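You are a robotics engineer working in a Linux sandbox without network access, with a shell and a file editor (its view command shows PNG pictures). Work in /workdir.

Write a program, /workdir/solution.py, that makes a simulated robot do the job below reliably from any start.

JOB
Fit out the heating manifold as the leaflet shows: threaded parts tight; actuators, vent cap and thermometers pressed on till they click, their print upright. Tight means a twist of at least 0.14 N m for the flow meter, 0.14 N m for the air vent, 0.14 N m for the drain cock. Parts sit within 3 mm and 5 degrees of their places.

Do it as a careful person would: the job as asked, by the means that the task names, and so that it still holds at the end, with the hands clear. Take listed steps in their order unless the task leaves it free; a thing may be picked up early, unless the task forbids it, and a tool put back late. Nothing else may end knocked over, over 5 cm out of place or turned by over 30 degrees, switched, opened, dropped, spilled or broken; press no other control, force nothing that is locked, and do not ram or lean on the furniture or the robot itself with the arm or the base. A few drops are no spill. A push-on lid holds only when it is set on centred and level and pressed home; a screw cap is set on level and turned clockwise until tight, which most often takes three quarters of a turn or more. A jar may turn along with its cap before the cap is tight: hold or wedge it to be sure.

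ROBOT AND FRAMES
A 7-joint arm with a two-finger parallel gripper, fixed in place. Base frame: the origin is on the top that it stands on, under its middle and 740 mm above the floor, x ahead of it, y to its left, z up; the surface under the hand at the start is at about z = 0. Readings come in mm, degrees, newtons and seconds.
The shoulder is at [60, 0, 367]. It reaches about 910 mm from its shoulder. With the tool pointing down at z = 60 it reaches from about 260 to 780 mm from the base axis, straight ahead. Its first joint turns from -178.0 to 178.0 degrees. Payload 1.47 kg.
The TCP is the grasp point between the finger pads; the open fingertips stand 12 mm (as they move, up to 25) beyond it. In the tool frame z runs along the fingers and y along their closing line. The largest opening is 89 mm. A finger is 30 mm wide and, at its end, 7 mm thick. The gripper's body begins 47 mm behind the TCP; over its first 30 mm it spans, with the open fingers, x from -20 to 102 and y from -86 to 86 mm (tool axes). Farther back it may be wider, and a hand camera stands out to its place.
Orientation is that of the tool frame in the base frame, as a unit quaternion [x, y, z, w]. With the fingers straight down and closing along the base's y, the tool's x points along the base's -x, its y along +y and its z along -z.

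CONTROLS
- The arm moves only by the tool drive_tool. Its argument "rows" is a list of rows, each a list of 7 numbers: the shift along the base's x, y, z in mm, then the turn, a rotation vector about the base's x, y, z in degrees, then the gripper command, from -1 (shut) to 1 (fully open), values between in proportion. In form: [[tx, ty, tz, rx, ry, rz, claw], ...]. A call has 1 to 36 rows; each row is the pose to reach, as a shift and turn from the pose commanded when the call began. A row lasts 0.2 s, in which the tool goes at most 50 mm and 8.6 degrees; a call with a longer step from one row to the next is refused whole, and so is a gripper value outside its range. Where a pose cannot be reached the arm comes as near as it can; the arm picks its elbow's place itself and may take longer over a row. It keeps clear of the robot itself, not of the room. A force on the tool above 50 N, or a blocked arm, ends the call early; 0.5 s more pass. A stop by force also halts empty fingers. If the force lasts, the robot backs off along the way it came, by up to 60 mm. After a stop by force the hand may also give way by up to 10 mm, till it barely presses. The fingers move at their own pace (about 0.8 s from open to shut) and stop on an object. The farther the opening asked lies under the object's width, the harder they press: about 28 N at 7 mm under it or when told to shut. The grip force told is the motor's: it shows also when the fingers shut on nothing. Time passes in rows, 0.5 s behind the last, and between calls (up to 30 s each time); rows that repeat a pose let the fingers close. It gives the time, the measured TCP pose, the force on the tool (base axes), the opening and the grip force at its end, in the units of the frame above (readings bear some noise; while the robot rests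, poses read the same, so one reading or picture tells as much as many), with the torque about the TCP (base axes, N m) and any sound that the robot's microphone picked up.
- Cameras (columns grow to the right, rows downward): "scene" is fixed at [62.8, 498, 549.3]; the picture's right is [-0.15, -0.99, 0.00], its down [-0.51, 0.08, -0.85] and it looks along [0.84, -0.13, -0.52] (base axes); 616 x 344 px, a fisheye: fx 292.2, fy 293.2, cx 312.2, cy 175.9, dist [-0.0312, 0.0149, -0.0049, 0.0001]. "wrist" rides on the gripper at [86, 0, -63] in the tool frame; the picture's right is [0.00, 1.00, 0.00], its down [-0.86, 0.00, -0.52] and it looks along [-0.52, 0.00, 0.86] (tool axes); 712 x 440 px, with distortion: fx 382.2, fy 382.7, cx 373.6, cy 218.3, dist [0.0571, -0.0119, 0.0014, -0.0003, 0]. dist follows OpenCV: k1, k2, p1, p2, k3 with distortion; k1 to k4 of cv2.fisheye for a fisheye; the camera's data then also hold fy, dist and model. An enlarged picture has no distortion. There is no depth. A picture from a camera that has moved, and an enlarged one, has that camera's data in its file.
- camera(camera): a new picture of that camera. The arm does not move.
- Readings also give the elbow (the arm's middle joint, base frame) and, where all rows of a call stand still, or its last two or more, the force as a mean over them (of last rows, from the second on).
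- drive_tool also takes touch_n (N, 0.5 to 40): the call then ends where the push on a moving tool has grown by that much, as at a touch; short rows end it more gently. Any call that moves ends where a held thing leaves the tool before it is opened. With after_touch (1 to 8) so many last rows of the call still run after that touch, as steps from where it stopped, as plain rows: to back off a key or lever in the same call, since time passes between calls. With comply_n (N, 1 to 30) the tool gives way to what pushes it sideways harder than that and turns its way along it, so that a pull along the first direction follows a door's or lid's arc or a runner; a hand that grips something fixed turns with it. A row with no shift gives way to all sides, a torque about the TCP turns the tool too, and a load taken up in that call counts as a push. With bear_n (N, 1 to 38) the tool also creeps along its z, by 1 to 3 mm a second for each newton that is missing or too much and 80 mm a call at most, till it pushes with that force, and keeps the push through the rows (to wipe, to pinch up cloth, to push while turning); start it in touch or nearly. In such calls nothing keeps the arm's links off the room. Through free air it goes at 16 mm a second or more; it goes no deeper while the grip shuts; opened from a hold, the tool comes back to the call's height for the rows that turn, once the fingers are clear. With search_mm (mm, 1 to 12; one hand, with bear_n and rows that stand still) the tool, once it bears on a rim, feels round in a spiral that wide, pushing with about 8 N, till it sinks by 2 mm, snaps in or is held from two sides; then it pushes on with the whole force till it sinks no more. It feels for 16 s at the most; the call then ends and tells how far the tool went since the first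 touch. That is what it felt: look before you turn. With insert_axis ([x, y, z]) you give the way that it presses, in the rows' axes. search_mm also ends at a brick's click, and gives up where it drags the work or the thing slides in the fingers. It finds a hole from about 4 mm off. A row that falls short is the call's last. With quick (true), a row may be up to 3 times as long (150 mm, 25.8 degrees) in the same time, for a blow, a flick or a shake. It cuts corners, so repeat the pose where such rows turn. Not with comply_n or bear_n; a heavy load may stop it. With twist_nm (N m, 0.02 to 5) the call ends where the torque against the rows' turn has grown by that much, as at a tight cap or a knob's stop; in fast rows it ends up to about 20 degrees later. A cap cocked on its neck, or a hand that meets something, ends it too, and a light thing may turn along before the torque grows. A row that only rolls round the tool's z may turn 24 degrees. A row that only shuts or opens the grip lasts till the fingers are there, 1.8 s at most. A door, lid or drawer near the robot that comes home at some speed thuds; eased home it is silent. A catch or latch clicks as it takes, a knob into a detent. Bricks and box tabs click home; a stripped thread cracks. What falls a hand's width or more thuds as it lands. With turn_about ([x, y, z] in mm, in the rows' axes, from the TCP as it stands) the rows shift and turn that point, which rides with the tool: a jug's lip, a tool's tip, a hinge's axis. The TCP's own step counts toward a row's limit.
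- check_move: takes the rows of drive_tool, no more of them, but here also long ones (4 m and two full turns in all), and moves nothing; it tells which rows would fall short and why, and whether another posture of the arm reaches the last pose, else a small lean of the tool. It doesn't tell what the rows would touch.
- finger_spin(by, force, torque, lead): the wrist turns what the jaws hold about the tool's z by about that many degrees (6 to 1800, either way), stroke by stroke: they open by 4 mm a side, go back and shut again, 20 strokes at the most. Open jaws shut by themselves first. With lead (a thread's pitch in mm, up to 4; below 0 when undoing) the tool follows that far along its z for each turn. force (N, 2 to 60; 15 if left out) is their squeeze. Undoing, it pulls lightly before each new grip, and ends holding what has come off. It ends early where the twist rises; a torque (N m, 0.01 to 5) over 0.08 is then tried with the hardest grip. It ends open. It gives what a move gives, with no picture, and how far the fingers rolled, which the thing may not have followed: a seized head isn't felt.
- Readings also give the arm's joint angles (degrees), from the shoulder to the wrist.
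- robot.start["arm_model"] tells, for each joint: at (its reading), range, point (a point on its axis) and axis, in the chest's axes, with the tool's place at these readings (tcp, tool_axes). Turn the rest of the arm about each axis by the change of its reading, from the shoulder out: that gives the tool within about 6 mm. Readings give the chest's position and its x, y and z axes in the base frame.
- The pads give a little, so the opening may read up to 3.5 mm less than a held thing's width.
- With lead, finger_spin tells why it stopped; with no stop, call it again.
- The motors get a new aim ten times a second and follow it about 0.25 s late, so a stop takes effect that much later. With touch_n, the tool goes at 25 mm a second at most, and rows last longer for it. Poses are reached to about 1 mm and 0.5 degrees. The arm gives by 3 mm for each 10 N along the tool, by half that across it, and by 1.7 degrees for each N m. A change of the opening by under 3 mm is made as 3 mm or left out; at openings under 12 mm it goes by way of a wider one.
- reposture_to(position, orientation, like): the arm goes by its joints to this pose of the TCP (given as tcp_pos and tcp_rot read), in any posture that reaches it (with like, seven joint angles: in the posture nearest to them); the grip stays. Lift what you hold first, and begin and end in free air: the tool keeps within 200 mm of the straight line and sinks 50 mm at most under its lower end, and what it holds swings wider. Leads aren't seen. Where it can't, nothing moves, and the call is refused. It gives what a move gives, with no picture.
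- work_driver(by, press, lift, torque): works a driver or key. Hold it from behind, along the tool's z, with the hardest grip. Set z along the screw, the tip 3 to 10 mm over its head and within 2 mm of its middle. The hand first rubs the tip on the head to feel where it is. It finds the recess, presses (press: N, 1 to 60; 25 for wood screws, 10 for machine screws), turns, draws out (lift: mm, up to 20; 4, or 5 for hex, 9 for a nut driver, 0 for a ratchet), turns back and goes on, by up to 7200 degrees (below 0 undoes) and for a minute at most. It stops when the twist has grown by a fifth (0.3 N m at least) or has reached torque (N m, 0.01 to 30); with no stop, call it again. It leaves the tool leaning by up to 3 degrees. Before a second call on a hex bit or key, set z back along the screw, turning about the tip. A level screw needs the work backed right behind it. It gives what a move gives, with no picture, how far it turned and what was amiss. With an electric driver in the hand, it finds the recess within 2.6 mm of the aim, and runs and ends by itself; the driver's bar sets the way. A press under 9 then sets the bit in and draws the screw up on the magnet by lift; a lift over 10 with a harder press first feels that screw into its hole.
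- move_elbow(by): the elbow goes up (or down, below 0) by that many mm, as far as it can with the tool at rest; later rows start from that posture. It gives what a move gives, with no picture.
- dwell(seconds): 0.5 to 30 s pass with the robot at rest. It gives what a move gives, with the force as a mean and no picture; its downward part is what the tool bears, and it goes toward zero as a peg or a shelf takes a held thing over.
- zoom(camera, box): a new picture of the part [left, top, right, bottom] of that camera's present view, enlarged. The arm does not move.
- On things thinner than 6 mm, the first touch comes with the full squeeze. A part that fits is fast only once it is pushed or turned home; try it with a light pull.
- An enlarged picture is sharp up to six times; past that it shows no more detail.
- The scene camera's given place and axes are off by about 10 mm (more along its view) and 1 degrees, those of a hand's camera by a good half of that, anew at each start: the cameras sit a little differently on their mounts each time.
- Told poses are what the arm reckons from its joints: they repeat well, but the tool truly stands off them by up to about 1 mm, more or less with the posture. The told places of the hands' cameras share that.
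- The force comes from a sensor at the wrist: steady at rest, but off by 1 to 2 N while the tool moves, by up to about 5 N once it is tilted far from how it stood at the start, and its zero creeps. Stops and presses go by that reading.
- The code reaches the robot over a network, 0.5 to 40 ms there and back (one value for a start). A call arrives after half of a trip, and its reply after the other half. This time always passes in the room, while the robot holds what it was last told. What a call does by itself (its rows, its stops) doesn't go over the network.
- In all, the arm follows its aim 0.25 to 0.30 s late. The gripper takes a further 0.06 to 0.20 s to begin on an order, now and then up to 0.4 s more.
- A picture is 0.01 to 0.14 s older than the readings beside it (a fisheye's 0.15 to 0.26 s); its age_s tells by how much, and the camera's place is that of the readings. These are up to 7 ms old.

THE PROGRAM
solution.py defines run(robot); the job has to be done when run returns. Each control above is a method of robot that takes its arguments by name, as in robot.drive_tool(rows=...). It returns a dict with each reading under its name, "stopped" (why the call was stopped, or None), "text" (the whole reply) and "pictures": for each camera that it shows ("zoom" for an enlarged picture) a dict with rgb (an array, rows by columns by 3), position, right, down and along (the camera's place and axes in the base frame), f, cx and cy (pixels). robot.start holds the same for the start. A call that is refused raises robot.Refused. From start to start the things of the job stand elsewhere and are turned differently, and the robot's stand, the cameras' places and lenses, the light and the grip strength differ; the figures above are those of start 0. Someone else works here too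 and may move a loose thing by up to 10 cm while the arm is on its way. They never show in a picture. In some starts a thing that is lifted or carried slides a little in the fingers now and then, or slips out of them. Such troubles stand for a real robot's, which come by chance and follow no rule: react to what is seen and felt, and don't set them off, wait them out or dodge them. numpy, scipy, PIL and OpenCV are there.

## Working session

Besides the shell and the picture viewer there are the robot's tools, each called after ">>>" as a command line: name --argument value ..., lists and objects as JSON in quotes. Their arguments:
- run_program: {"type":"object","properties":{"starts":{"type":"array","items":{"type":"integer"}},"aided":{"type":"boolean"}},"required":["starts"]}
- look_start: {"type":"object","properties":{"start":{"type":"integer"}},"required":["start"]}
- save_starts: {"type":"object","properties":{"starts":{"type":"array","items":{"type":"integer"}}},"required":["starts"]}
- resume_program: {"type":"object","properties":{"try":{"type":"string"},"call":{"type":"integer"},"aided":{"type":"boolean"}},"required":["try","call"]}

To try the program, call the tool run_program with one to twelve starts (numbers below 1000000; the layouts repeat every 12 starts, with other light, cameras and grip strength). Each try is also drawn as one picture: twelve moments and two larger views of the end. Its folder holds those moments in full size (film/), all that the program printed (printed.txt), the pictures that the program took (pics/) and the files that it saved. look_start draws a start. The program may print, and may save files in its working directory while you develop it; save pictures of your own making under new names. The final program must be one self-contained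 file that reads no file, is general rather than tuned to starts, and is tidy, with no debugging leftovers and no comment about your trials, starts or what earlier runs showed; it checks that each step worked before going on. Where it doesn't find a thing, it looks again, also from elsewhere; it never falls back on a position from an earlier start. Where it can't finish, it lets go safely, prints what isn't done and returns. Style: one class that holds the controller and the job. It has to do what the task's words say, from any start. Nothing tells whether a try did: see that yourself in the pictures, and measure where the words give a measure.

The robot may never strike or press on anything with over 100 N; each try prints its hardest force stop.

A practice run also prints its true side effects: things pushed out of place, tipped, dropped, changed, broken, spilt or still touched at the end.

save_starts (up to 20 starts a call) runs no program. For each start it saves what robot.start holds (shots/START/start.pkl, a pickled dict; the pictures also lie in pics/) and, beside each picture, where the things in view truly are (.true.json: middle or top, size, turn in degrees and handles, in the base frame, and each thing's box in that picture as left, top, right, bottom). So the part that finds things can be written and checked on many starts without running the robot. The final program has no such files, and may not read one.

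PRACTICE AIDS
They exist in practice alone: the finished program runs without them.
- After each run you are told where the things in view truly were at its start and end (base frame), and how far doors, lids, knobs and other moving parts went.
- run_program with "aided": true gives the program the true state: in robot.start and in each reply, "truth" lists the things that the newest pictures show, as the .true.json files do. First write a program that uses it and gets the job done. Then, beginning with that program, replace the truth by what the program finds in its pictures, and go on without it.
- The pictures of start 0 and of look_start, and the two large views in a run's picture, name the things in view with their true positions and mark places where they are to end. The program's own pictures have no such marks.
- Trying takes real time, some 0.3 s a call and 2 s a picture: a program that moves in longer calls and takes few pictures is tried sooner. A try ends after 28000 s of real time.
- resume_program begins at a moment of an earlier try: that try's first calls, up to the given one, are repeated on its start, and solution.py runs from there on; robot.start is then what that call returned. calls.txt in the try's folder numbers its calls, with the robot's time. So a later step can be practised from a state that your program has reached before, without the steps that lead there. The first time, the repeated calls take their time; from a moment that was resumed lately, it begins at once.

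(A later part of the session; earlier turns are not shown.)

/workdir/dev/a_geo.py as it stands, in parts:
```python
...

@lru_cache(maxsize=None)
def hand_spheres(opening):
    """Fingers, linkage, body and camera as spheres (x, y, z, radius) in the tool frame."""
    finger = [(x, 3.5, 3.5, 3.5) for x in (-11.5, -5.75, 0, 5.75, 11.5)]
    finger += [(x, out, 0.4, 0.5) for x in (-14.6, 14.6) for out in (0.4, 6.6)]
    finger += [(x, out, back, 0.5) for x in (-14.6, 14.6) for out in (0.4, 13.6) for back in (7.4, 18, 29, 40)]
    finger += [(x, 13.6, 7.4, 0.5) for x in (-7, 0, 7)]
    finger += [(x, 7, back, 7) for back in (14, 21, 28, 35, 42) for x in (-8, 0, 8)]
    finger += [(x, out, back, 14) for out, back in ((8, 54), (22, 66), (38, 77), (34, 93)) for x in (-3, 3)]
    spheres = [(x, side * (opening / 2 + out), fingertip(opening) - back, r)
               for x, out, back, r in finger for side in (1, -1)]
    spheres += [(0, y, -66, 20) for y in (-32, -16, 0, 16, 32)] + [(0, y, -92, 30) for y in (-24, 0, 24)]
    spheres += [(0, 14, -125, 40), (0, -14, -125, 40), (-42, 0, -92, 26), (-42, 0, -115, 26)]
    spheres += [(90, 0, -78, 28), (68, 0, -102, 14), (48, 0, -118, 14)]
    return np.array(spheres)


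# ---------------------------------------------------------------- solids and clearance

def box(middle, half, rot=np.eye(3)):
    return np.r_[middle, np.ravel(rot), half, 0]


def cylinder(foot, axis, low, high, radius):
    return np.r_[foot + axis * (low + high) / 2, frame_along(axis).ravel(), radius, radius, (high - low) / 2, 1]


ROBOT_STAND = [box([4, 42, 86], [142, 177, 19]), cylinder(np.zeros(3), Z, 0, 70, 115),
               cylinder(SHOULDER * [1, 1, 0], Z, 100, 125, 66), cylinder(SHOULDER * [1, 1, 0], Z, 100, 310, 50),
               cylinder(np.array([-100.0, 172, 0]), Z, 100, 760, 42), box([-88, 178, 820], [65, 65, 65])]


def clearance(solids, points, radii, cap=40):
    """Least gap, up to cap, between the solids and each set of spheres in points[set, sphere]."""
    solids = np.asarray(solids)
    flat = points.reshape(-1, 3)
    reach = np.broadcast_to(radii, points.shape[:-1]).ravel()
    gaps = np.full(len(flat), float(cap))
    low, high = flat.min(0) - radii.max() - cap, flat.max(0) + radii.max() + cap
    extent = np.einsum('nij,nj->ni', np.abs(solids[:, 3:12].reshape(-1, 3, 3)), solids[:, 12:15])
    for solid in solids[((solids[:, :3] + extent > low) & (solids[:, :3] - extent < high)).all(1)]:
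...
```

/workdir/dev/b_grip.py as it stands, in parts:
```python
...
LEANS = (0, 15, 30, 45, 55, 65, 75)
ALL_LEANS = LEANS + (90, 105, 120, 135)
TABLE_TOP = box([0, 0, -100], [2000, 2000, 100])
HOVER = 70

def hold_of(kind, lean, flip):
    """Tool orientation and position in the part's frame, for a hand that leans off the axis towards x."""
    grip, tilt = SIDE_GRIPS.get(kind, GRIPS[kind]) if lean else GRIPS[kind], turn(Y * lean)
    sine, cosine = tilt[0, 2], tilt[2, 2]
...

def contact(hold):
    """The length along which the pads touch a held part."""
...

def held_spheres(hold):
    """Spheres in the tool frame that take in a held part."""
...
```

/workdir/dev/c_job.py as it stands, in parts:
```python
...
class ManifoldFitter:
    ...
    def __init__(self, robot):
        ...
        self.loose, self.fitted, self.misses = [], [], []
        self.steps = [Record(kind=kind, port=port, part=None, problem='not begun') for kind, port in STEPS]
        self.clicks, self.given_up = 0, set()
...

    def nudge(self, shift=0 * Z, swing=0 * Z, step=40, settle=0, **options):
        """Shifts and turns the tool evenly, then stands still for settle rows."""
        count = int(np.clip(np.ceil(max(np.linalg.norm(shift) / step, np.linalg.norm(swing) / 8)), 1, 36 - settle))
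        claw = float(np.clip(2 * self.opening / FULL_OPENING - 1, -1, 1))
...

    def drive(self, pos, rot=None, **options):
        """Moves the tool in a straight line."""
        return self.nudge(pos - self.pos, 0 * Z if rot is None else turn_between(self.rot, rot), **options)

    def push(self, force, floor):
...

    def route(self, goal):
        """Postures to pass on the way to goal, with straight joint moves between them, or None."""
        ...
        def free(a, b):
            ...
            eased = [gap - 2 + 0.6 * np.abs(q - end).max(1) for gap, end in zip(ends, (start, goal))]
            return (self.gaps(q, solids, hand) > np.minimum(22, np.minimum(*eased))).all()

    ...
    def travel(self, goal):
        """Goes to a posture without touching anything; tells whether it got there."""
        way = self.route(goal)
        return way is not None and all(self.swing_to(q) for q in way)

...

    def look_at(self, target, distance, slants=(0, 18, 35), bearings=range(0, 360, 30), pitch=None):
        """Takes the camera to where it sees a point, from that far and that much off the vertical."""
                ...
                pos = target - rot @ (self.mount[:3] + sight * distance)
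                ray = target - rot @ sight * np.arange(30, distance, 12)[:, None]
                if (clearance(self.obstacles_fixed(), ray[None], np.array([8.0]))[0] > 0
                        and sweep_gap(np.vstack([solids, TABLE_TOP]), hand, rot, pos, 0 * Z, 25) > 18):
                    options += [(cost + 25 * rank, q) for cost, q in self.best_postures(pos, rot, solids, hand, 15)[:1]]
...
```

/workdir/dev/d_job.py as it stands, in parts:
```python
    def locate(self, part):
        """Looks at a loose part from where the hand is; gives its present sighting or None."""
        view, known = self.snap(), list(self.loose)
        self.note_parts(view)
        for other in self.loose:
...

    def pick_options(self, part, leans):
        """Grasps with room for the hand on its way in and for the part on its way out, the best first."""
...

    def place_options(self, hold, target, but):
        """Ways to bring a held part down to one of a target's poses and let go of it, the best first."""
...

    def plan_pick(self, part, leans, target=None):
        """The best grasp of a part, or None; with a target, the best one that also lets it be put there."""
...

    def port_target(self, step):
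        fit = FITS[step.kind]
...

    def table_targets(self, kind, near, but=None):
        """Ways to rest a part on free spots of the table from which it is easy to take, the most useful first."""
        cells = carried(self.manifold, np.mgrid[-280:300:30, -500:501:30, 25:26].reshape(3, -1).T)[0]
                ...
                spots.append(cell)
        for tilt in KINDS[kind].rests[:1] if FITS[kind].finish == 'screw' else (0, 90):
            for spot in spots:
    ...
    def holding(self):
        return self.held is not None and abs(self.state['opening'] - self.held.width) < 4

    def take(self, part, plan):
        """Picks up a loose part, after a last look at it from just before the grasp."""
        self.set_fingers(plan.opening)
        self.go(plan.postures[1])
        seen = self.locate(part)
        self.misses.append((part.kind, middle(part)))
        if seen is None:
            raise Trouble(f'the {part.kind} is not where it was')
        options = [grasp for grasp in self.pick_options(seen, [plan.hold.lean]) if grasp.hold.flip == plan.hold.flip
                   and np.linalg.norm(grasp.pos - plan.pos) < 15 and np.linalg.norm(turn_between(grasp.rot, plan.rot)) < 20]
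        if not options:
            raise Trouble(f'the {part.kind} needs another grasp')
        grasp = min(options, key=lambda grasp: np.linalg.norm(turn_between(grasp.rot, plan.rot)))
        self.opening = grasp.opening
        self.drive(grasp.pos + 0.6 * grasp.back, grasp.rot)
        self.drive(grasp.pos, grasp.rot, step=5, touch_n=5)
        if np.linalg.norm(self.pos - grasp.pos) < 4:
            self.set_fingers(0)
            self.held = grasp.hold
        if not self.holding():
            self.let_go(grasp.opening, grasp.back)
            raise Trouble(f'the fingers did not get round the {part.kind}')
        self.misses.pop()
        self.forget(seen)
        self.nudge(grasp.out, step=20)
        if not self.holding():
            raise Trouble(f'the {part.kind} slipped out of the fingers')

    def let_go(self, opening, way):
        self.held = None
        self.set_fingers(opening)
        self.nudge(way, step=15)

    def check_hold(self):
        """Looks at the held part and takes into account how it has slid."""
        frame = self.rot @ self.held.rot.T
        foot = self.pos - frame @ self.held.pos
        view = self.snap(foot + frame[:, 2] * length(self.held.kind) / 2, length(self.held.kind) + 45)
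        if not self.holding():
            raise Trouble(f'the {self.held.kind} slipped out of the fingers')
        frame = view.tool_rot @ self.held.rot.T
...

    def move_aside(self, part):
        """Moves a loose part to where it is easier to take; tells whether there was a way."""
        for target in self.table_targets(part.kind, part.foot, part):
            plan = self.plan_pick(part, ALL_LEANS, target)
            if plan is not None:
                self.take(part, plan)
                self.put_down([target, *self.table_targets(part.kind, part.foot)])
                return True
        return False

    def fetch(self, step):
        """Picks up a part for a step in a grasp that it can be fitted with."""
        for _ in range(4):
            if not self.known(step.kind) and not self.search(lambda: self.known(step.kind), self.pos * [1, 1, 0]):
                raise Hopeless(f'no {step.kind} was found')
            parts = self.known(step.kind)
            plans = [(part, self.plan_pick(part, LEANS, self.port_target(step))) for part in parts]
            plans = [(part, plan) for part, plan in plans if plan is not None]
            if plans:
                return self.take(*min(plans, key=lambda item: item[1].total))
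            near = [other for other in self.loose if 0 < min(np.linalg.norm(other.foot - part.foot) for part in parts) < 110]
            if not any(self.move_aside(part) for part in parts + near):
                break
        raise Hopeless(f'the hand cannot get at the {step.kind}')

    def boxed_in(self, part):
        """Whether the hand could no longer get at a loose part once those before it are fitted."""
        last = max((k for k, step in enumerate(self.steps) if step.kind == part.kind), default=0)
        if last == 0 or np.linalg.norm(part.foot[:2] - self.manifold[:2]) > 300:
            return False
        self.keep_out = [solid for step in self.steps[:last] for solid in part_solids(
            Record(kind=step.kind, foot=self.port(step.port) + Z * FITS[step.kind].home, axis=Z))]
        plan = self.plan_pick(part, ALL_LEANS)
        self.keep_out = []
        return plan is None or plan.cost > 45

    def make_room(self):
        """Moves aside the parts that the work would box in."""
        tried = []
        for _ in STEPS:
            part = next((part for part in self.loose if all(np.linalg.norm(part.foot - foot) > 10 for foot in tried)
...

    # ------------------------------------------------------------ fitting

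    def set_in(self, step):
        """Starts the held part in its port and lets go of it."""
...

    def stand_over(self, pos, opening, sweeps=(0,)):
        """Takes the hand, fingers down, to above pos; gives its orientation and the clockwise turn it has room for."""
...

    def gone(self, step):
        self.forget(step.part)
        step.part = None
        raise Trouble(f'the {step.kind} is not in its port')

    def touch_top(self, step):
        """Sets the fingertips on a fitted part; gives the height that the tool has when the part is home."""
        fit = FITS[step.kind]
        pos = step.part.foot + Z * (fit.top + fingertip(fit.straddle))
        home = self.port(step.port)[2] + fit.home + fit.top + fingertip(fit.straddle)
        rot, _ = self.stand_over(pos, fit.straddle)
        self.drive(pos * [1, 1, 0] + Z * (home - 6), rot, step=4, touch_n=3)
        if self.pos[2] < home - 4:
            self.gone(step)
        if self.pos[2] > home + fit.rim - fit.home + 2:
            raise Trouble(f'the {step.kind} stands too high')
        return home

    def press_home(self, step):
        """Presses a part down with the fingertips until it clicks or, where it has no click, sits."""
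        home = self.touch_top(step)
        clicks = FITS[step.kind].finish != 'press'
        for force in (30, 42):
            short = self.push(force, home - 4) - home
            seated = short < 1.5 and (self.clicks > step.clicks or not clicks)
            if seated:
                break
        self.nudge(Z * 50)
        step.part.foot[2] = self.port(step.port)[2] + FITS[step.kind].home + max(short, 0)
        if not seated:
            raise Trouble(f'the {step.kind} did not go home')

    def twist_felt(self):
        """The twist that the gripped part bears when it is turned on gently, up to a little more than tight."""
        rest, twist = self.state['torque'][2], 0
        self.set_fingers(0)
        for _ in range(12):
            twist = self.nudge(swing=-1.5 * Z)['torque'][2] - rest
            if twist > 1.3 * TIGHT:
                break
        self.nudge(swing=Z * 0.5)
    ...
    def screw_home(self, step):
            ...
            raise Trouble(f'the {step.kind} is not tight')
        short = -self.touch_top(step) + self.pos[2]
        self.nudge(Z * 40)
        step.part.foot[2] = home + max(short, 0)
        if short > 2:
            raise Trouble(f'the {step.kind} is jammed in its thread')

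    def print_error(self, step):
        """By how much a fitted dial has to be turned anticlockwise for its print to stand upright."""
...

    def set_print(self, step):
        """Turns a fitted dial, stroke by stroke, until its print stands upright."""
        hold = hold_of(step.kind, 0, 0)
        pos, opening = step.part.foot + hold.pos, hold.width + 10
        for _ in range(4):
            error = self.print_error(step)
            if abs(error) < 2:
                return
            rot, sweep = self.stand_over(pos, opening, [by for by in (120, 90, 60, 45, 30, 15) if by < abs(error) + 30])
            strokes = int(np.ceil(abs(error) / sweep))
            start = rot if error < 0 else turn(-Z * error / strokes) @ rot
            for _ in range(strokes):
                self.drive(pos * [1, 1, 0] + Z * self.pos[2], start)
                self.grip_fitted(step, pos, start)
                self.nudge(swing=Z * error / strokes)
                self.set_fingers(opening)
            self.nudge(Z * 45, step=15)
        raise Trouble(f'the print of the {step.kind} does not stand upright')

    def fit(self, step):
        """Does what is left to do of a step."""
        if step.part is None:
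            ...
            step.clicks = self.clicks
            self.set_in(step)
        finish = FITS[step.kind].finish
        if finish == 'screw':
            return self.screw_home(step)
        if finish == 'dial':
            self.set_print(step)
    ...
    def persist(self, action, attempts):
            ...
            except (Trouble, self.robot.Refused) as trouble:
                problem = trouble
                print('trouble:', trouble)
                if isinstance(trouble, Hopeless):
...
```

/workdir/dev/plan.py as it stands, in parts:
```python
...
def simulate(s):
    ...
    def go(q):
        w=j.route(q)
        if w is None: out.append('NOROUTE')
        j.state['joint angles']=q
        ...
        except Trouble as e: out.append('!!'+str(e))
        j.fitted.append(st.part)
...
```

```bash
cd /workdir && python3 - <<'E'
p='dev/b_grip.py'; s=open(p).read()
s=s.replace('''def held_spheres(hold):''','''@lru_cache(maxsize=None)
def skin(kind):
    """Points all over a part, in its frame."""
    outline = np.array(KINDS[kind].outline, float)[:, :2]
    rings = np.vstack([np.linspace(a, b, 2 + int(np.linalg.norm(b - a) / 2.5)) for a, b in zip(outline, outline[1:])])
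    return np.vstack([circle(radius, height, np.linspace(0, 360, 4 + int(3 * radius)))[0] for height, radius in rings])


def pinch(part, setting):
    """A plain pinch from above, whichever way the part lies, for a setting (yaw, pitch, shift, depth), or None."""
    frame, rot = part_frames(part.axis)[0][0], tool_down(*setting[:2])
    tip = middle(part) + rot @ [setting[2], 0, setting[3]]
    tip += rot[:, 2] * max(0, 1.5 + 15 * abs(rot[2, 0]) - tip[2]) / rot[2, 2]
    points = (part.foot + skin(part.kind) @ frame.T - tip) @ rot
    points = points[(np.abs(points[:, 0]) < 16) & (points[:, 2] < 0.7)]
    if len(points) < 2 or abs(setting[1]) > 50:
        return None
    low, high = points[:, 1].min(), points[:, 1].max()
    sides = [points[np.abs(points[:, 1] - y) < 0.3][:, ::2] for y in (low, high)]
    bite = min(-side[:, 1].min() for side in sides)
    skew = np.linalg.norm(sides[0][:, None] - sides[1], axis=2).min() / (high - low + 1e-6)
    if bite < 2 or skew > 0.25 or high - low > 76 or max(abs(side[:, 0].mean()) for side in sides) > 12:
        return None
    width = round(high - low)
    pos = tip + rot @ [0, (low + high) / 2, -fingertip(width)]
    hold = Record(kind=part.kind, width=width, lean=None, flip=None, rot=frame.T @ rot, pos=(pos - part.foot) @ frame)
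    cost = 30 * skew + 2 * max(0, 6 - bite) + 0.6 * abs(setting[2]) + 0.05 * abs(setting[1]) + 10 * (width < 6)
    return Record(hold=hold, rot=rot, pos=pos, back=-rot[:, 2] * HOVER, cost=cost, setting=setting)


def pinches(part, solids, near=None):
    """The pinches that leave the hand most room: anywhere, or close to a given setting."""
    def merit(setting):
        grasp = pinch(part, setting)
        if grasp is None or not off_table(grasp.hold.width + 6, grasp.rot, grasp.pos):
            return -1000
        return 8 * sweep_gap(solids, hand_spheres(grasp.hold.width + 6), grasp.rot, grasp.pos, grasp.back / 2, 5) - grasp.cost

    starts = [near]
    if near is None:
        starts = [max((np.array([yaw + by, 0, shift, depth]) for by in (-15, 0, 15) for shift in (-8, 0, 8)
                       for depth in (-11, -3, 6, 14)), key=merit) for yaw in range(0, 360, 45)]
    for start in sorted(starts, key=merit)[-4:]:
        setting, best = climb(lambda rows: np.array([merit(row) for row in rows]), start, (8, 10, 4, 3), 4, 30)
        if best > -1000:
            yield pinch(part, setting)


def held_spheres(hold):''')
open(p,'w').write(s)

p='dev/c_job.py'; s=open(p).read()
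s=s.replace('''                ray = target - rot @ sight * np.arange(30, distance, 12)[:, None]
                if (clearance(self.obstacles_fixed(), ray[None], np.array([8.0]))[0] > 0
                        and sweep_gap''','''                if (self.in_sight(target, pos + rot @ self.mount[:3])
                        and sweep_gap''')
s=s.replace('''    def look_at(self, target, distance, slants=(0, 18, 35), bearings=range(0, 360, 30), pitch=None):''','''    def in_sight(self, target, eye):
        ray = target + unit(eye - target) * np.arange(24, np.linalg.norm(eye - target), 8)[:, None]
        return clearance(self.obstacles_fixed(), ray[None], np.array([7.0]))[0] > 0

    def look_at(self, target, distance, slants=(0, 18, 35), bearings=range(0, 360, 30)):''')
s=s.replace("Record(kind=kind, port=port, part=None, problem='not begun')","Record(kind=kind, port=port, part=None, sure=False, problem='not begun')")
open(p,'w').write(s)

p='dev/d_job.py'; s=open(p).read()
def sub(a,b,new):
    global s
    i=s.index(a); j=s.index(b,i+1); s=s[:i]+new+s[j:]
s=s.replace('''    def locate(self, part):
        """Looks at a loose part from where the hand is; gives its present sighting or None."""
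        view, known = self.snap(), list(self.loose)
''','''    def locate(self, part, view):
        """The present sighting of a loose part in a close view, or None."""
        known = list(self.loose)
''')
sub("    def pick_options(","    def place_options(",'''    def pick_options(self, part, candidates):
        """The grasps with room for the hand on its way in and for the part on its way out, the best first."""
        solids, options = self.obstacles(but=part), []
        for grasp in candidates:
            width = grasp.hold.width
            gaps = {extra: sweep_gap(solids, hand_spheres(width + extra), grasp.rot, grasp.pos, grasp.back) for extra in (12, 6)}
            extra = 12 if gaps[12] > 3 else 6
            if gaps[extra] < 0.8:
                continue
            loaded = np.vstack([hand_spheres(width), held_spheres(grasp.hold)])
            for aside in [0 * Z] + [heading(way) * far for far in (8, 16) for way in range(0, 360, 45)]:
                out_gap, up = max(((sweep_gap(solids, loaded, grasp.rot, grasp.pos + aside + 2 * Z, way, 6), way)
                                   for way in (Z * HOVER, grasp.back)), key=lambda item: item[0])
                if out_gap > (2 if aside.any() else 0):
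                    grasp.opening, grasp.out, grasp.ways = width + extra, [aside + 2 * Z, up], [grasp.back, aside + up]
                    grasp.cost += 5 * max(0, 8 - gaps[12]) + 3 * (6 - out_gap) + np.linalg.norm(aside)
                    options.append(grasp)
                    break
        return sorted(options, key=lambda grasp: grasp.cost)

''')
sub("    def plan_pick(","    def port_target(",'''    def plan_pick(self, part, options, target=None):
        """The best of a part's grasps, or None; with a target, the best one that also lets it be put there."""
        families, plans = {}, []
        for grasp in options:
            families.setdefault(id(grasp) if grasp.hold.lean is None else (grasp.hold.lean, grasp.hold.flip), []).append(grasp)
        for key, alike in families.items():
            grasp = self.best_reachable(alike, alike[0].opening, part)
            place = grasp and (self.plan_place(grasp.hold, target, part) if target else Record(total=0))
            if place:
                grasp.total += place.total + 60 * self.misses_at(part)
                plans.append(grasp)
                if key == (0, 0) and grasp.cost < 15:
                    break
        return min(plans, key=lambda grasp: grasp.total, default=None)

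''')
s=s.replace('''    def table_targets(self, kind, near, but=None):
        """Ways to rest a part on free spots of the table from which it is easy to take, the most useful first."""''','''    def table_targets(self, kind, near, but=None, tilts=None):
        """Ways to rest a part on free spots of the table from which it is easy to take, the most useful first."""''')
s=s.replace("        for tilt in KINDS[kind].rests[:1] if FITS[kind].finish == 'screw' else (0, 90):","        for tilt in tilts or (KINDS[kind].rests[:1] if FITS[kind].finish == 'screw' else (0, 90)):")
sub("    def take(","    def let_go(",'''    def take(self, part, plan):
        """Picks up a loose part, after a last look at it from just before the grasp."""
        self.set_fingers(plan.opening)
        eye = plan.pos + plan.back + plan.rot @ self.mount[:3]
        view = None if self.in_sight(middle(part), eye) else self.look_at(middle(part), 190, (0, 12, 25))
        self.go(plan.postures[1])
        seen = self.locate(part, view or self.snap())
        self.misses.append((part.kind, middle(part)))
        if seen is None:
            raise Trouble(f'the {part.kind} is not where it was')
        if plan.hold.lean is None:
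            candidates = pinches(seen, self.obstacles(but=seen), plan.setting)
        else:
            candidates = (grasp for grasp in grasps(seen, [plan.hold.lean]) if grasp.hold.flip == plan.hold.flip)
        options = self.pick_options(seen, (grasp for grasp in candidates if np.linalg.norm(grasp.pos - plan.pos) < 18
                                           and np.linalg.norm(turn_between(grasp.rot, plan.rot)) < 25))
        if not options:
            raise Trouble(f'the {part.kind} needs another grasp')
        grasp = min(options, key=lambda grasp: grasp.cost + np.linalg.norm(turn_between(grasp.rot, plan.rot)))
        self.opening = grasp.opening
        self.drive(grasp.pos + 0.8 * grasp.back, grasp.rot)
        self.drive(grasp.pos, grasp.rot, step=5, touch_n=5)
        short = (self.pos - grasp.pos) @ grasp.rot * [1, 0, 1]
        if np.linalg.norm(short) < 4:
            self.set_fingers(0)
            self.held = grasp.hold
            self.held.pos = self.held.pos + self.held.rot @ short
            if plan.hold.lean is None and self.state['opening'] > 2:
                self.held.width = round(self.state['opening'])
        if not self.holding():
            self.let_go(grasp.opening, grasp.back)
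            raise Trouble(f'the fingers did not get round the {part.kind}')
        self.misses.pop()
        self.forget(seen)
        for leg in grasp.out:
            self.nudge(leg, step=15)
        self.expect_hold()

    def expect_hold(self):
        if not self.holding():
            raise Trouble(f'the {self.held.kind} slipped out of the fingers')

''')
s=s.replace('''        if not self.holding():
            raise Trouble(f'the {self.held.kind} slipped out of the fingers')
        frame = view.tool_rot''','''        self.expect_hold()
        frame = view.tool_rot''')
s=s.replace("abs(self.state['opening'] - self.held.width) < 4","abs(self.state['opening'] - self.held.width) < min(4, 0.6 * self.held.width)")
sub("    def move_aside(","    # ------------------------------------------------------------ fitting",'''    def move_aside(self, part):
        """Moves a loose part to where it is easier to take; tells whether there was a way."""
        for tilts in (None, [part.tilt]):
            options = self.pick_options(part, pinches(part, self.obstacles(but=part)) if tilts else grasps(part, ALL_LEANS))
            for target in self.table_targets(part.kind, part.foot, part, tilts) if options else ():
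                plan = self.plan_pick(part, options, target)
                if plan is not None:
                    self.take(part, plan)
                    self.put_down([target, *self.table_targets(part.kind, part.foot, None, tilts)])
                    return True
        return False

    def drag(self, part):
        """Sets the fingertips on a part that cannot be gripped and draws it into the open; tells whether there was a way."""
        part = self.locate(part, self.look_at(middle(part), 190, (0, 12, 25)) or self.snap())
        if part is None:
            return True
        solids, hand, options = self.obstacles(but=part), hand_spheres(0), []
        points = part.foot + skin(part.kind) @ part_frames(part.axis)[0][0].T
        top = points[points[:, 2] > points[:, 2].max() - 0.5].mean(0)
        ways = [heading(way) * far for far in (16, 32, 60, 90) for way in self.manifold[2] + np.arange(0, 360, 30)]
        ways = [way for way in ways if sweep_gap(solids, np.c_[points[::9], 0 * points[::9, 0]], np.eye(3), 0.1 * way + Z, 0.9 * way) > 0]
        for yaw in self.manifold[2] + np.arange(0, 360, 30):
            for shift in np.mgrid[-10:11:5, -4:5:4, 0:1].reshape(3, -1).T:
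                rot = tool_down(yaw)
                pos = top + rot @ shift + Z * fingertip(0)
                gap = sweep_gap(solids, hand, rot, pos, Z * HOVER, 4)
                for way in ways if gap > 1 else ():
                    room = clearance(solids, (top * [1, 1, 0] + way + 38 * Z)[None, None], np.zeros(1), 45)[0]
                    cost = 0.05 * np.linalg.norm(way) + 0.2 * np.linalg.norm(shift) - room - 3 * gap
                    options.append(Record(pos=pos, rot=rot, ways=[Z * HOVER, way], cost=4 * cost))
        options = [option for option in sorted(options, key=lambda option: option.cost)[:300]
                   if sweep_gap(solids, hand, option.rot, option.pos, option.ways[1]) > 1]
        plan = self.best_reachable(options[:60], 0, part)
        if plan is not None:
            self.set_fingers(0)
            self.go(plan.postures[1])
            self.drive(plan.pos + Z * 40, plan.rot)
            self.drive(plan.pos - Z * 3, plan.rot, step=4, touch_n=3)
            self.nudge(-1.2 * Z)
            self.nudge(plan.ways[1], step=3, touch_n=15)
            self.nudge(Z * HOVER, step=15)
            self.forget(part)
            self.search(lambda: len(self.known(part.kind)) >= self.to_fit(part.kind), top * [1, 1, 0])
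        return plan is not None

    def fetch(self, step):
        """Picks up a part for a step in a grasp that it can be fitted with."""
        for _ in range(6):
            if not self.known(step.kind) and not self.search(lambda: self.known(step.kind), self.pos * [1, 1, 0]):
                raise Hopeless(f'no {step.kind} was found')
            parts, target = self.known(step.kind), self.port_target(step)
            plans = [(part, self.plan_pick(part, self.pick_options(part, grasps(part, LEANS)), target)) for part in parts]
            plans = [(part, plan) for part, plan in plans if plan is not None]
            if plans:
                return self.take(*min(plans, key=lambda item: item[1].total))
            near = [other for other in self.loose if 0 < min(np.linalg.norm(other.foot - part.foot) for part in parts) < 110]
            if not any(self.move_aside(part) for part in parts + near) and not any(self.drag(part) for part in parts):
                break
        raise Hopeless(f'the hand cannot get at the {step.kind}')

    def ease(self, part):
        """The cost of the best grasp of a loose part."""
        plan = self.plan_pick(part, self.pick_options(part, grasps(part, ALL_LEANS)))
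        return np.inf if plan is None else plan.cost

    def boxed_in(self, part):
        """Whether the hand could hardly get at a loose part any more once those before it are fitted."""
        last = max((k for k, step in enumerate(self.steps) if step.kind == part.kind), default=0)
        if np.linalg.norm(part.foot[:2] - self.manifold[:2]) > 300:
            return False
        now = self.ease(part)
        self.keep_out = [solid for step in self.steps[:last] for solid in part_solids(
            Record(kind=step.kind, foot=self.port(step.port) + Z * FITS[step.kind].home, axis=Z))]
        later = self.ease(part)
        self.keep_out = []
        return later >= max(45, now + 15)

    def make_room(self):
        """Moves aside the parts that the work would box in."""
        tried = []
        for _ in STEPS:
            part = next((part for part in self.loose if all(np.linalg.norm(part.foot - foot) > 10 for foot in tried)
                         and self.boxed_in(part)), None)
            if part is None:
                break
            if not self.move_aside(part) and not self.drag(part):
                tried.append(part.foot)

''')
sub("    def set_in(","    def stand_over(",'''    def captive(self):
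        """Whether the held part is stopped on both sides when it is moved along the fingers' closing line."""
        start, side, stops = self.pos, unit(self.rot[:, 1] * [1, 1, 0]), []
        for way in (side, -side):
            if self.drive(start + 4.5 * way, step=1, touch_n=4)['stopped']:
                stops.append(self.pos)
        self.drive(np.mean(stops, 0) if len(stops) == 2 else start)
        return len(stops) == 2 and self.holding()

    def set_in(self, step):
        """Starts the held part in its port and lets go of it."""
        fit, port = FITS[step.kind], self.port(step.port)
        place = self.bring_over(self.port_target(step))
        if place is None:
            raise Trouble(f'the {step.kind} cannot be fitted in this grasp')
        rim = place.pos[2] + fit.rim - fit.home
        self.drive(place.pos - 3 * Z, place.rot, step=3, touch_n=3)
        for search in (False, True):
            if search and self.holding():
                self.nudge(settle=3, bear_n=8, search_mm=5, insert_axis=[0, 0, -1])
                self.drive(self.pos + 1.5 * Z)
            if self.holding():
                self.push(7 if fit.finish == 'screw' else 14, rim - 6)
            step.sure = self.holding() and (self.pos[2] < rim - 5.5 or self.captive())
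            if step.sure:
                break
        else:
            self.nudge(place.ways[0], step=3, touch_n=6)
            if self.holding() and not self.state['stopped']:
                raise Trouble(f'the {step.kind} did not go in')
        depth = 3.5 if fit.finish == 'screw' else np.clip(rim - self.pos[2], 0, fit.rim - fit.home)
        self.stands_in(step, port + Z * (fit.rim - depth))
        self.let_go(self.held.width + 10, place.ways[1])

    def stands_in(self, step, foot):
        step.part, step.clicks = Record(kind=step.kind, foot=foot, axis=Z), self.clicks
        self.fitted.append(step.part)

''')
s=s.replace("step.part, step.clicks = Record(kind=step.kind, foot=foot, axis=Z), self.clicks","step.part = Record(kind=step.kind, foot=foot, axis=Z)")
sub("    def touch_top(","    def twist_felt(",'''    def touch_top(self, step):
        """Sets the fingertips on a fitted part; gives the height that the tool has when the part is home."""
        fit, foot = FITS[step.kind], step.part.foot
        home = self.port(step.port)[2] + fit.home + fit.top + fingertip(fit.straddle)
        rot, _ = self.stand_over(foot + Z * (fit.top + fingertip(fit.straddle)), fit.straddle)
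        self.drive(foot * [1, 1, 0] + Z * (home - 6), rot, step=4, touch_n=3)
        short = self.pos[2] - home
        if short < -4:
            self.gone(step)
        foot[2] = self.port(step.port)[2] + fit.home + max(short, 0)
        if short > fit.rim - fit.home + 2:
            raise Trouble(f'the {step.kind} stands too high')
        return home

    def shortfall(self, step):
        """By how much a fitted part stands above its place, as the fingertips feel it."""
        short = -self.touch_top(step) + self.pos[2]
        self.nudge(Z * 40)
        return short

    def press_home(self, step):
        """Presses a part down with the fingertips until it clicks or, where it has no click, sits."""
        home = self.touch_top(step)
        clicks = FITS[step.kind].finish != 'press'
        for force in (30, 42):
            short = self.push(force, home - 4) - home
            seated = short < 1.5 and (self.clicks > step.clicks or not clicks)
            if seated:
                break
        self.nudge(Z * 50)
        step.part.foot[2] = self.port(step.port)[2] + FITS[step.kind].home + max(short, 0)
        if not seated:
            raise Trouble(f'the {step.kind} did not go home')

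''')
s=s.replace('''        short = -self.touch_top(step) + self.pos[2]
        self.nudge(Z * 40)
        step.part.foot[2] = home + max(short, 0)
        if short > 2:
''','''        if self.shortfall(step) > 2:
''')
s=s.replace('''            self.set_in(step)
        finish =''','''            self.set_in(step)
        if not step.sure:
            self.shortfall(step)
        step.sure = False
        finish =''')
s=s.replace("problem = trouble\n","problem = str(trouble)\n")
open(p,'w').write(s)

p='dev/z_dev.py'; s=open(p).read()
s=s.replace("def locate(self, part):\n        seen = super().locate(part)","def locate(self, part, view):\n        seen = super().locate(part, view)")
open(p,'w').write(s)
p='dev/plan.py'; s=open(p).read()
s=s.replace("j.go=go\n","j.go=go; j.check=j.log=lambda *a:0\n    def drag(part):\n        out.append(f'DRAG({part.kind})'); j.forget(part); part.foot=j.port(7)*[1,1,0]-heading(j.manifold[2])*90+heading(j.manifold[2]+90)*100+Z*part.foot[2]; j.loose.append(part); return True\n    j.drag=drag\n")
open(p,'w').write(s)
E
export OMP_NUM_THREADS=1; (python3 dev/plan.py 0 1 2 3 4 5 > /tmp/p1.txt 2>&1 & python3 dev/plan.py 6 7 8 9 10 11 > /tmp/p2.txt 2>&1; wait); cat /tmp/p1.txt /tmp/p2.txt | sed 's/ s120//g; s/ 0\/0:0,[0-9]*//g'
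```

```text
0 34s 0/0:41,161 ASIDE(red thermometer,0) 0/0:10,127 ASIDE(valve insert,0) | mete 55/0:21,166 | mete 65/1:25,207 | mete 105/0:37,135 ASIDE(flow meter,96) 55/0:21,135 | ring | ring | ring | cock 75/0:11,150 | vent 75/0:48,230 | cap 0/0:8,77 | inse 0/0:10,115 | inse 0/0:10,111 | inse !!no valve insert was found | actu 75/0:11,123 | actu 75/0:20,186 | actu 120/0:114,236 ASIDE(actuator,90) 55/0:8,128 | ther s90 | ther
1 31s | mete 65/1:21,163 | mete 65/0:21,165 | mete 65/0:21,187 | ring | ring | ring | cock 55/0:11,128 s60 | vent 90/0:50,252 ASIDE(air vent,88) 45/0:7,129 | cap 0/0:27,121 | inse 0/0:10,176 | inse 0/0:10,203 | inse 0/0:43,229 | actu 45/0:62,248 | actu 65/0:21,185 | actu 135/1:44,310 ASIDE(actuator,90) 75/0:20,205 | ther s90 | ther
2 24s | mete 65/1:21,157 | mete 55/0:27,191 | mete 105/0:20,97 ASIDE(flow meter,96) 55/0:21,147 | ring | ring | ring | cock 55/0:11,166 | vent 45/1:26,253 | cap 0/0:8,159 | inse 0/0:10,160 | inse 0/0:10,173 | inse 0/0:45,216 | actu 55/0:8,156 | actu | actu 105/0:26,122 ASIDE(actuator,90) 55/0:8,129 | ther s90 | ther
3 23s None/None:21,153 ASIDE(flow meter,96) | mete 55/0:21,179 | mete 75/1:20,229 | mete 105/1:20,180 ASIDE(flow meter,96) 75/1:20,215 | ring | ring | ring | cock 75/1:11,186 | vent 90/0:41,233 ASIDE(air vent,88) 75/0:22,161 | cap 0/0:8,112 | inse 0/0:10,182 | inse 0/0:10,186 | inse 0/0:10,189 | actu 55/1:8,187 | actu 45/0:23,222 | actu 65/0:21,250 | ther s90 | ther
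4 28s | mete 45/0:21,145 | mete 55/0:21,154 | mete 45/0:21,192 | ring | ring | ring 0/0:28,97 | cock 75/1:42,213 | vent 65/0:10,200 | cap 15/1:22,181 | inse 0/0:10,174 | inse 0/0:10,177 | inse 0/0:10,165 | actu | actu 55/0:8,184 | actu 65/0:10,162 | ther s90 | ther 15/0:24,87
5 28s None/None:28,142 ASIDE(air vent,88) | mete 55/0:21,174 | mete 65/1:21,215 | mete 90/0:33,218 ASIDE(flow meter,96) 75/1:20,256 | ring | ring | ring 55/1:18,220 | cock 75/0:11,152 | vent 55/0:8,148 | cap 0/0:8,92 | inse 0/0:10,113 | inse 0/0:10,105 | inse 0/0:37,118 | actu 55/0:8,134 | actu 75/0:11,146 | actu 75/0:20,165 | ther s90 | ther
6 23s | mete 65/1:21,158 | mete 65/0:21,190 | mete 105/1:20,187 ASIDE(flow meter,96) 55/0:21,183 | ring | ring | ring | cock 65/0:27,139 | vent 55/1:8,178 | cap 0/0:8,147 | inse 0/0:10,178 | inse 0/0:10,179 | inse 0/0:10,182 | actu 45/0:7,225 | actu 55/0:56,261 | actu 75/0:20,207 | ther 0/0:6,157 s90 | ther
7 23s | mete 55/0:21,147 | mete 45/0:21,162 | mete 65/0:30,178 | ring | ring 15/0:57,117 | ring | cock 45/0:11,131 | vent 90/0:41,220 ASIDE(air vent,88) 65/0:10,94 | cap 0/0:8,106 | inse 0/0:10,188 | inse 0/0:12,178 | inse 65/1:27,329 | actu 55/1:30,196 | actu 45/0:59,304 | actu 65/0:20,281 | ther s90 | ther
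8 34s | mete 55/0:21,149 | mete 75/0:48,263 | mete 105/0:72,162 ASIDE(flow meter,96) 65/0:21,121 | ring | ring | ring | cock 55/0:33,191 !!there is no room for the hand | vent 75/1:11,192 | cap 15/0:22,205 | inse 0/0:10,227 | inse 0/0:10,201 | inse NOROUTE 0/0:60,262 | actu 30/0:47,275 | actu 45/1:59,319 | actu 105/1:25,176 ASIDE(actuator,90) 55/1:8,199 | ther s90 | ther 15/0:32,88
9 26s | mete 45/0:21,142 | mete 55/0:21,212 | mete 105/0:20,172 ASIDE(flow meter,96) 55/0:21,146 | ring | ring 15/1:12,142 | ring 15/1:12,143 | cock 45/0:11,151 | vent 65/1:10,260 | cap 15/0:22,185 | inse 0/0:10,184 | inse 0/0:52,242 | inse 65/1:20,292 | actu 55/0:8,165 | actu 55/0:22,235 | actu 75/0:39,197 | ther s90 | ther
10 27s DRAG(valve insert) | mete 55/0:21,151 | mete 45/0:21,153 | mete 90/0:17,147 ASIDE(flow meter,96) 45/0:21,157 | ring | ring | ring | cock 65/0:10,141 | vent 55/1:8,224 | cap 0/0:8,138 | inse 0/0:10,187 | inse 0/0:10,182 | inse 65/1:22,359 | actu 55/0:22,177 | actu 45/0:23,203 | actu 65/0:68,264 | ther s90 | ther
11 24s | mete 55/0:21,143 | mete 45/0:21,191 | mete 120/1:65,239 ASIDE(flow meter,96) 65/1:21,228 | ring | ring | ring 15/1:12,140 | cock 75/0:26,247 | vent 65/1:24,236 | cap 0/0:8,116 | inse 0/0:10,196 | inse 0/0:30,215 | inse 0/0:48,209 | actu 45/0:7,170 | actu 55/0:8,195 | actu 75/0:20,168 | ther s90 | ther
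```

```bash
cd /workdir && cat > dev/t.py <<'E'
__name__='x'; exec(open('/workdir/dev/plan.py').read())
j=world(8); p=j.port(5); print(p, j.manifold)
h=hold_of('drain cock',0,0); pos=p+Z*-9+h.pos; print(pos)
solids=beside(j.obstacles(),pos); hand=hand_spheres(40)
for lean in (0,10,20,30):
  print('lean',lean)
  for yaw in range(-120,121,40):
    rot=turn(heading(bearing(p-SHOULDER)+90)*lean)@tool_down(yaw)
    pp=p+Z*(-9+48)-rot[:,2]*17
    q=postures(pp,rot)
    g=sweep_gap(solids,hand,rot,pp,Z*45)
    if len(q):
        a=arm_clearance(solids,q,hand[hand[:,3]>10]); k=a.argmax(); print('  ',yaw,'hand',round(g),len(q),'arm',a[k].round(),q[k].round())
    else: print('  ',yaw,'hand',round(g),'none')
E
python3 dev/t.py; python3 -c "
import pickle;d=pickle.load(open('/workdir/shots/8/start.pkl','rb'));print([j['range'] for j in d['arm_model']['joints']] if 'joints' in d['arm_model'] else d['arm_model'])" | cut -c1-600
```

```text
[168.24  30.18  68.  ] [216.16 150.21   0.04]
[168.24  30.18 123.85]
lean 0
   -120 hand -5 81 arm 13.0 [-143.   12.  164.  171.  171.  -21.  -30.]
   -80 hand -10 81 arm 13.0 [-143.   12.  164.  171.  171.  -21.  -70.]
   -40 hand -5 65 arm 13.0 [-143.   12.  164.  171.  171.  -21. -110.]
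   0 hand -3 72 arm 13.0 [-143.   12.  164.  171.  171.  -21. -150.]
   40 hand -5 63 arm 12.0 [  -8.  -12.   17.  171. -170.  -21.  140.]
   80 hand -5 71 arm 13.0 [-143.   12.  164.  171.  171.  -21.  130.]
   120 hand -7 81 arm 13.0 [-143.   12.  164.  171.  171.  -21.   90.]
lean 10
   -120 hand -1 134 arm 40.0 [  93.    7.  -83.  162. -167.  -28.  -63.]
   -80 hand -2 124 arm 40.0 [  93.    7.  -83.  162. -167.  -28. -102.]
   -40 hand -1 116 arm 40.0 [  93.    7.  -83.  162. -167.  -28. -142.]
   0 hand 6 122 arm 40.0 [ -60.    6.   80.  162.  170.  -27. -150.]
   40 hand -1 116 arm 40.0 [  93.    7.  -83.  162. -167.  -28.  138.]
   80 hand -2 116 arm 40.0 [  93.    7.  -83.  162. -167.  -28.   98.]
   120 hand -1 132 arm 40.0 [  93.    7.  -83.  162. -167.  -28.   58.]
lean 20
   -120 hand 1 131 arm 40.0 [  84.   45.  -83.  160. -129.  -51. -110.]
   -80 hand 2 137 arm 40.0 [  84.   45.  -83.  160. -129.  -51. -150.]
   -40 hand 4 123 arm 40.0 [  75.   27.  -70.  156. -147.  -40. -168.]
   0 hand 5 129 arm 40.0 [  -9.   14.   28.  153.  171.  -35. -152.]
   40 hand 1 123 arm 40.0 [ -39.   23.   64.  155.  152.  -38. -168.]
   80 hand 1 123 arm 40.0 [  84.   45.  -83.  160. -129.  -51.   50.]
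   120 hand 3 141 arm 40.0 [  84.   45.  -83.  160. -129.  -51.   10.]
lean 30
   -120 hand 3 187 arm 40.0 [  70.   43.  -65.  149. -140.  -53.  -95.]
   -80 hand 5 205 arm 40.0 [  70.   43.  -65.  149. -140.  -53. -135.]
   -40 hand 8 187 arm 40.0 [  65.   37.  -59.  148. -146.  -49. -168.]
   0 hand 5 193 arm 40.0 [  -2.   24.   20.  145.  171.  -43. -152.]
   40 hand 4 189 arm 40.0 [ -29.   33.   53.  147.  151.  -47. -168.]
   80 hand 3 187 arm 40.0 [  70.   43.  -65.  149. -140.  -53.   65.]
   120 hand 7 205 arm 40.0 [  70.   43.  -65.  149. -140.  -53.   25.]
{'at': [54.02, 0.37, 5.81, 122.22, 0.08, 57.33, -120.17], 'range': [[-175.0, 175.0], [-116.0, 118.0], [-175.0, 175.0], [-3.0, 181.0], [-175.0, 175.0], [-95.0, 178.0], [-175.0, 175.0]], 'point': [[60.0, 0.0, 0.0], [60.0, 0.0, 0.0], [61.1, 1.5, 293.0], [87.5, 46.9, 292.7], [253.4, 332.6, 173.5], [253.4, 332.6, 173.5], [291.6, 398.5, 76.6]], 'axis': [[0.0, 0.0, 1.0], [-0.8093, 0.5875, 0.0], [0.0038, 0.0053, 1.0], [-0.8646, 0.5025, 0.0007], [0.4231, 0.7286, -0.5386], [-0.8642, 0.5032, 0.0018], [-0.0009, 0.0022, -1.0]], 'slides': [False, False, False, False, False, False, False], 'tcp': [291.4, 398
```

```bash
cd /workdir && python3 - <<'E'
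def edit(p):
    global s,path
    path=p; s=open(p).read()
def done(): open(path,'w').write(s)
def sub(a,b,new):
    global s
    i=s.index(a); j=s.index(b,i+1); s=s[:i]+new+s[j:]
def rep(a,b):
    global s
    assert a in s,a
    s=s.replace(a,b)
edit('dev/b_grip.py')
rep("SIDE_GRIPS.get(kind, GRIPS[kind]) if lean else GRIPS[kind]","SIDE_GRIPS.get(kind, GRIPS[kind]) if lean > 20 else GRIPS[kind]")
rep("ALL_LEANS = LEANS + (90, 105, 120, 135)\n","ALL_LEANS = LEANS + (90, 105, 120, 135)\nSTANCES = ((0, 0), (15, 0), (15, 1), (30, 0), (30, 1))\n")
rep('''def contact(hold):''','''def touch_of(height, opening, lean, flip):
    """Tool orientation and position in the part's frame for fingertips that rest on it at a height."""
    tilt = turn(Y * lean)
    return Record(lean=lean, rot=tilt @ tool_down(180 * flip), pos=Z * height + tilt @ [-15 * bool(lean), 0, fingertip(opening)])


def contact(hold):''')
done()
edit('dev/c_job.py')
rep('''    def drive(self, pos, rot=None, **options):
        """Moves the tool in a straight line."""
        return self.nudge(pos - self.pos, 0 * Z if rot is None else turn_between(self.rot, rot), **options)
''','''    def drive(self, pos, rot=None, pivot=None, **options):
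        """Moves the tool so that it, or a pivot that rides with it, goes in a straight line."""
        rot = self.rot if rot is None else rot
        if pivot is not None:
            options['turn_about'] = (pivot - self.pos).tolist()
            pos = pos + (rot @ self.rot.T - np.eye(3)) @ (pivot - self.pos)
        return self.nudge(pos - self.pos, turn_between(self.rot, rot), **options)

    def orbit(self, pivot, degrees, sink=0, **options):
        """Turns the tool anticlockwise about an upright axis."""
        return self.nudge(-Z * sink, Z * degrees, turn_about=(pivot - self.pos).tolist(), **options)
''')
rep("def nudge(self, shift=0 * Z, swing=0 * Z, step=40, settle=0, **options):","def nudge(self, shift=0 * Z, swing=0 * Z, step=40, arc=8, settle=0, **options):")
rep("np.linalg.norm(swing) / 8)), 1, 36","np.linalg.norm(swing) / arc)), 1, 36")
rep("    def route(self, goal):","    def route(self, goal, margin):")
rep("np.minimum(22, np.minimum(*eased))","np.minimum(margin, np.minimum(*eased))")
rep("way = self.route(goal)\n","way = self.route(goal, 22) or self.route(goal, 9)\n")
done()
edit('dev/d_job.py')
sub("    def stand_over(","    def gone(",'''    def stand_over(self, foot, holds, opening, sweeps=(0,)):
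        """Takes the hand to above a fitted part; gives its pose at the part and the clockwise turn it has room for."""
        solids, hand = beside(self.obstacles(), foot), hand_spheres(opening)
        for hold in holds:
            poses = {yaw: (foot + turn(Z * yaw) @ hold.pos, turn(Z * yaw) @ hold.rot) for yaw in range(0, 360, 15)}
            gaps = {yaw: sweep_gap(solids, hand, rot, pos, Z * 45) for yaw, (pos, rot) in poses.items()}
            for sweep in sweeps:
                found = []
                for yaw, (pos, rot) in poses.items():
                    passed = [(yaw - by) % 360 for by in range(0, sweep + 1, 15)]
                    gap = min(gaps[way] for way in passed)
                    for cost, q in self.best_postures(pos, rot, solids, hand)[:3] if gap > 2.5 else ():
                        way = [follow(q, *poses[other]) if hold.lean else q + 15 * k * np.eye(7)[6] for k, other in enumerate(passed)]
                        way.append(follow(q, pos + Z * 45, rot))
                        if (all(stop is not None for stop in way) and (hold.lean or not sweep or way[-2][6] < 145)
                                and arm_clearance(solids, np.array(way), hand[hand[:, 3] > 10]).min() > 8):
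                            found.append(Record(cost=cost + 5 * max(0, 10 - gap), above=way[-1], pos=pos, rot=rot, sweep=sweep, hold=hold))
                if found:
                    stance = min(found, key=lambda stance: stance.cost)
                    self.set_fingers(opening)
                    self.go(stance.above)
                    return stance
        raise Trouble('there is no room for the hand')

    def grip_fitted(self, step, pos, rot):
        """Closes the fingers from above round the part that stands in a port."""
        self.drive(pos, rot, step=5, touch_n=5)
        if abs(self.pos[2] - pos[2]) > 4:
            raise Trouble(f'the {step.kind} does not stand straight')
        self.set_fingers(0)
        if abs(self.state['opening'] - GRIPS[step.kind].width) > 4:
            raise Trouble(f'the fingers did not get round the {step.kind} in its port')

''')
rep('''        home = self.port(step.port)[2] + fit.home + fit.top + fingertip(fit.straddle)
        rot, _ = self.stand_over(foot + Z * (fit.top + fingertip(fit.straddle)), fit.straddle)
        self.drive(foot * [1, 1, 0] + Z * (home - 6), rot, step=4, touch_n=3)
''','''        stance = self.stand_over(foot, [touch_of(fit.top, fit.straddle, *stance) for stance in STANCES], fit.straddle)
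        home = stance.pos[2] - foot[2] + self.port(step.port)[2] + fit.home
        self.drive(stance.pos * [1, 1, 0] + Z * (home - 6), stance.rot, step=4, touch_n=3)
''')
sub("    def twist_felt(","    def print_error(",'''    def twist_felt(self, pivot):
        """The twist that the part between the fingers bears when it is turned on gently, up to a little more than tight."""
        def twist():
            return self.state['torque'][2] + np.cross(self.pos - pivot, self.force)[2] / 1000

        rest = twist()
        self.set_fingers(0)
        for _ in range(14):
            self.orbit(pivot, -1)
            felt = twist() - rest
            if felt > 1.4 * TIGHT:
                break
        self.orbit(pivot, 0.5)
        return felt

    def screw_home(self, step):
        """Turns a threaded part until it is tight, and checks its twist and its height."""
        foot, home = step.part.foot, self.port(step.port)[2] + FITS[step.kind].home
        opening = GRIPS[step.kind].width + 12
        stance = self.stand_over(foot, [hold_of(step.kind, *stance) for stance in STANCES], opening + 3, (120, 90, 60, 45, 30))
        self.grip_fitted(step, stance.pos, stance.rot)
        for _ in range(1620 // stance.sweep):
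            sink = min(THREAD_LEAD * stance.sweep / 360, foot[2] - home)
            if stance.hold.lean:
                self.set_fingers(0)
                reply = self.orbit(foot, -stance.sweep, sink, arc=3, twist_nm=1.2 * TIGHT)
                self.set_fingers(opening)
            else:
                reply = self.call('finger_spin', by=stance.sweep, lead=THREAD_LEAD, torque=1.4 * TIGHT, force=15)
                self.opening = self.state['opening']
            foot[2] -= sink
            stance.pos[2] -= sink
            self.drive(stance.pos, stance.rot, foot)
            if reply['stopped']:
                break
        twist = self.twist_felt(foot)
        self.let_go(opening, Z * 50)
        if twist < 1.15 * TIGHT:
            raise Trouble(f'the {step.kind} is not tight')
        if self.shortfall(step) > 2:
            raise Trouble(f'the {step.kind} is jammed in its thread')

''')
sub("    def set_print(","    def fit(",'''    def set_print(self, step):
        """Turns a fitted dial, stroke by stroke, until its print stands upright."""
        foot, opening = step.part.foot, GRIPS[step.kind].width + 10
        for _ in range(4):
            error = self.print_error(step)
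            if abs(error) < 2:
                return
            stance = self.stand_over(foot, [hold_of(step.kind, *stance) for stance in STANCES], opening,
                                     [by for by in (120, 90, 60, 45, 30, 15) if by < abs(error) + 30])
            strokes = int(np.ceil(abs(error) / stance.sweep))
            start = turn(-Z * max(error, 0) / strokes)
            pos, rot = foot + start @ (stance.pos - foot), start @ stance.rot
            for _ in range(strokes):
                self.drive(pos * [1, 1, 0] + Z * self.pos[2], rot, foot)
                self.grip_fitted(step, pos, rot)
                self.orbit(foot, error / strokes)
                self.set_fingers(opening)
            self.nudge(Z * 45, step=15)
        raise Trouble(f'the print of the {step.kind} does not stand upright')

''')
rep('''    def gone(self, step):
        self.forget(step.part)
        step.part = None
        raise Trouble(f'the {step.kind} is not in its port')

''','')
rep('''            self.gone(step)
''','''            self.forget(step.part)
            step.part = None
            raise Trouble(f'the {step.kind} is not in its port')
''')
done()
edit('dev/plan.py')
rep("w=j.route(q)\n","w=j.route(q,22) or out.append('r9') or j.route(q,9)\n")
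sub("            h=hold_of(st.kind,0,0)","        except Trouble as e: out.append('!!'+str(e))\n    print",'''            if fit.finish in('screw','dial'):
                z=j.stand_over(st.part.foot,[hold_of(st.kind,*x) for x in STANCES],GRIPS[st.kind].width+(15 if fit.finish=='screw' else 10),(120,90,60,45,30)); out.append(f's{z.sweep}'+(f'L{z.hold.lean}' if z.hold.lean else ''))
            z=j.stand_over(st.part.foot,[touch_of(fit.top,fit.straddle,*x) for x in STANCES],fit.straddle); out.extend([f'tL{z.hold.lean}']*bool(z.hold.lean))
''')
done()
E
export OMP_NUM_THREADS=1; (python3 dev/plan.py 8  > /tmp/p1.txt 2>&1 & python3 dev/plan.py 1 > /tmp/p2.txt 2>&1; wait); cat /tmp/p1.txt /tmp/p2.txt | sed 's/ s120//g; s/ 0\/0:0,[0-9]*//g'; ./m e5
```

```text
8 31s | mete 55/0:21,149 | mete 75/0:48,263 | mete 105/0:72,162 ASIDE(flow meter,96) 65/0:21,121 | ring | ring | ring | cock 55/0:33,191 s30L30 | vent 75/1:11,250 | cap 15/0:22,205 | inse 0/0:10,227 | inse 0/0:10,201 | inse 0/0:60,262 | actu 30/0:47,275 | actu 45/1:59,344 | actu 105/1:25,177 ASIDE(actuator,90) 55/1:8,199 | ther s90 | ther 15/0:32,88
1 31s | mete 65/1:21,163 | mete 65/0:21,165 | mete 65/0:21,187 | ring | ring | ring | cock 45/0:11,128 s60 | vent 90/0:50,252 ASIDE(air vent,88) 45/0:7,129 | cap 0/0:27,121 | inse 0/0:10,176 | inse 0/0:10,203 | inse 0/0:43,228 | actu 45/0:62,248 | actu 65/0:21,185 | actu 135/1:44,310 ASIDE(actuator,90) 75/0:20,205 | ther s90 | ther
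```

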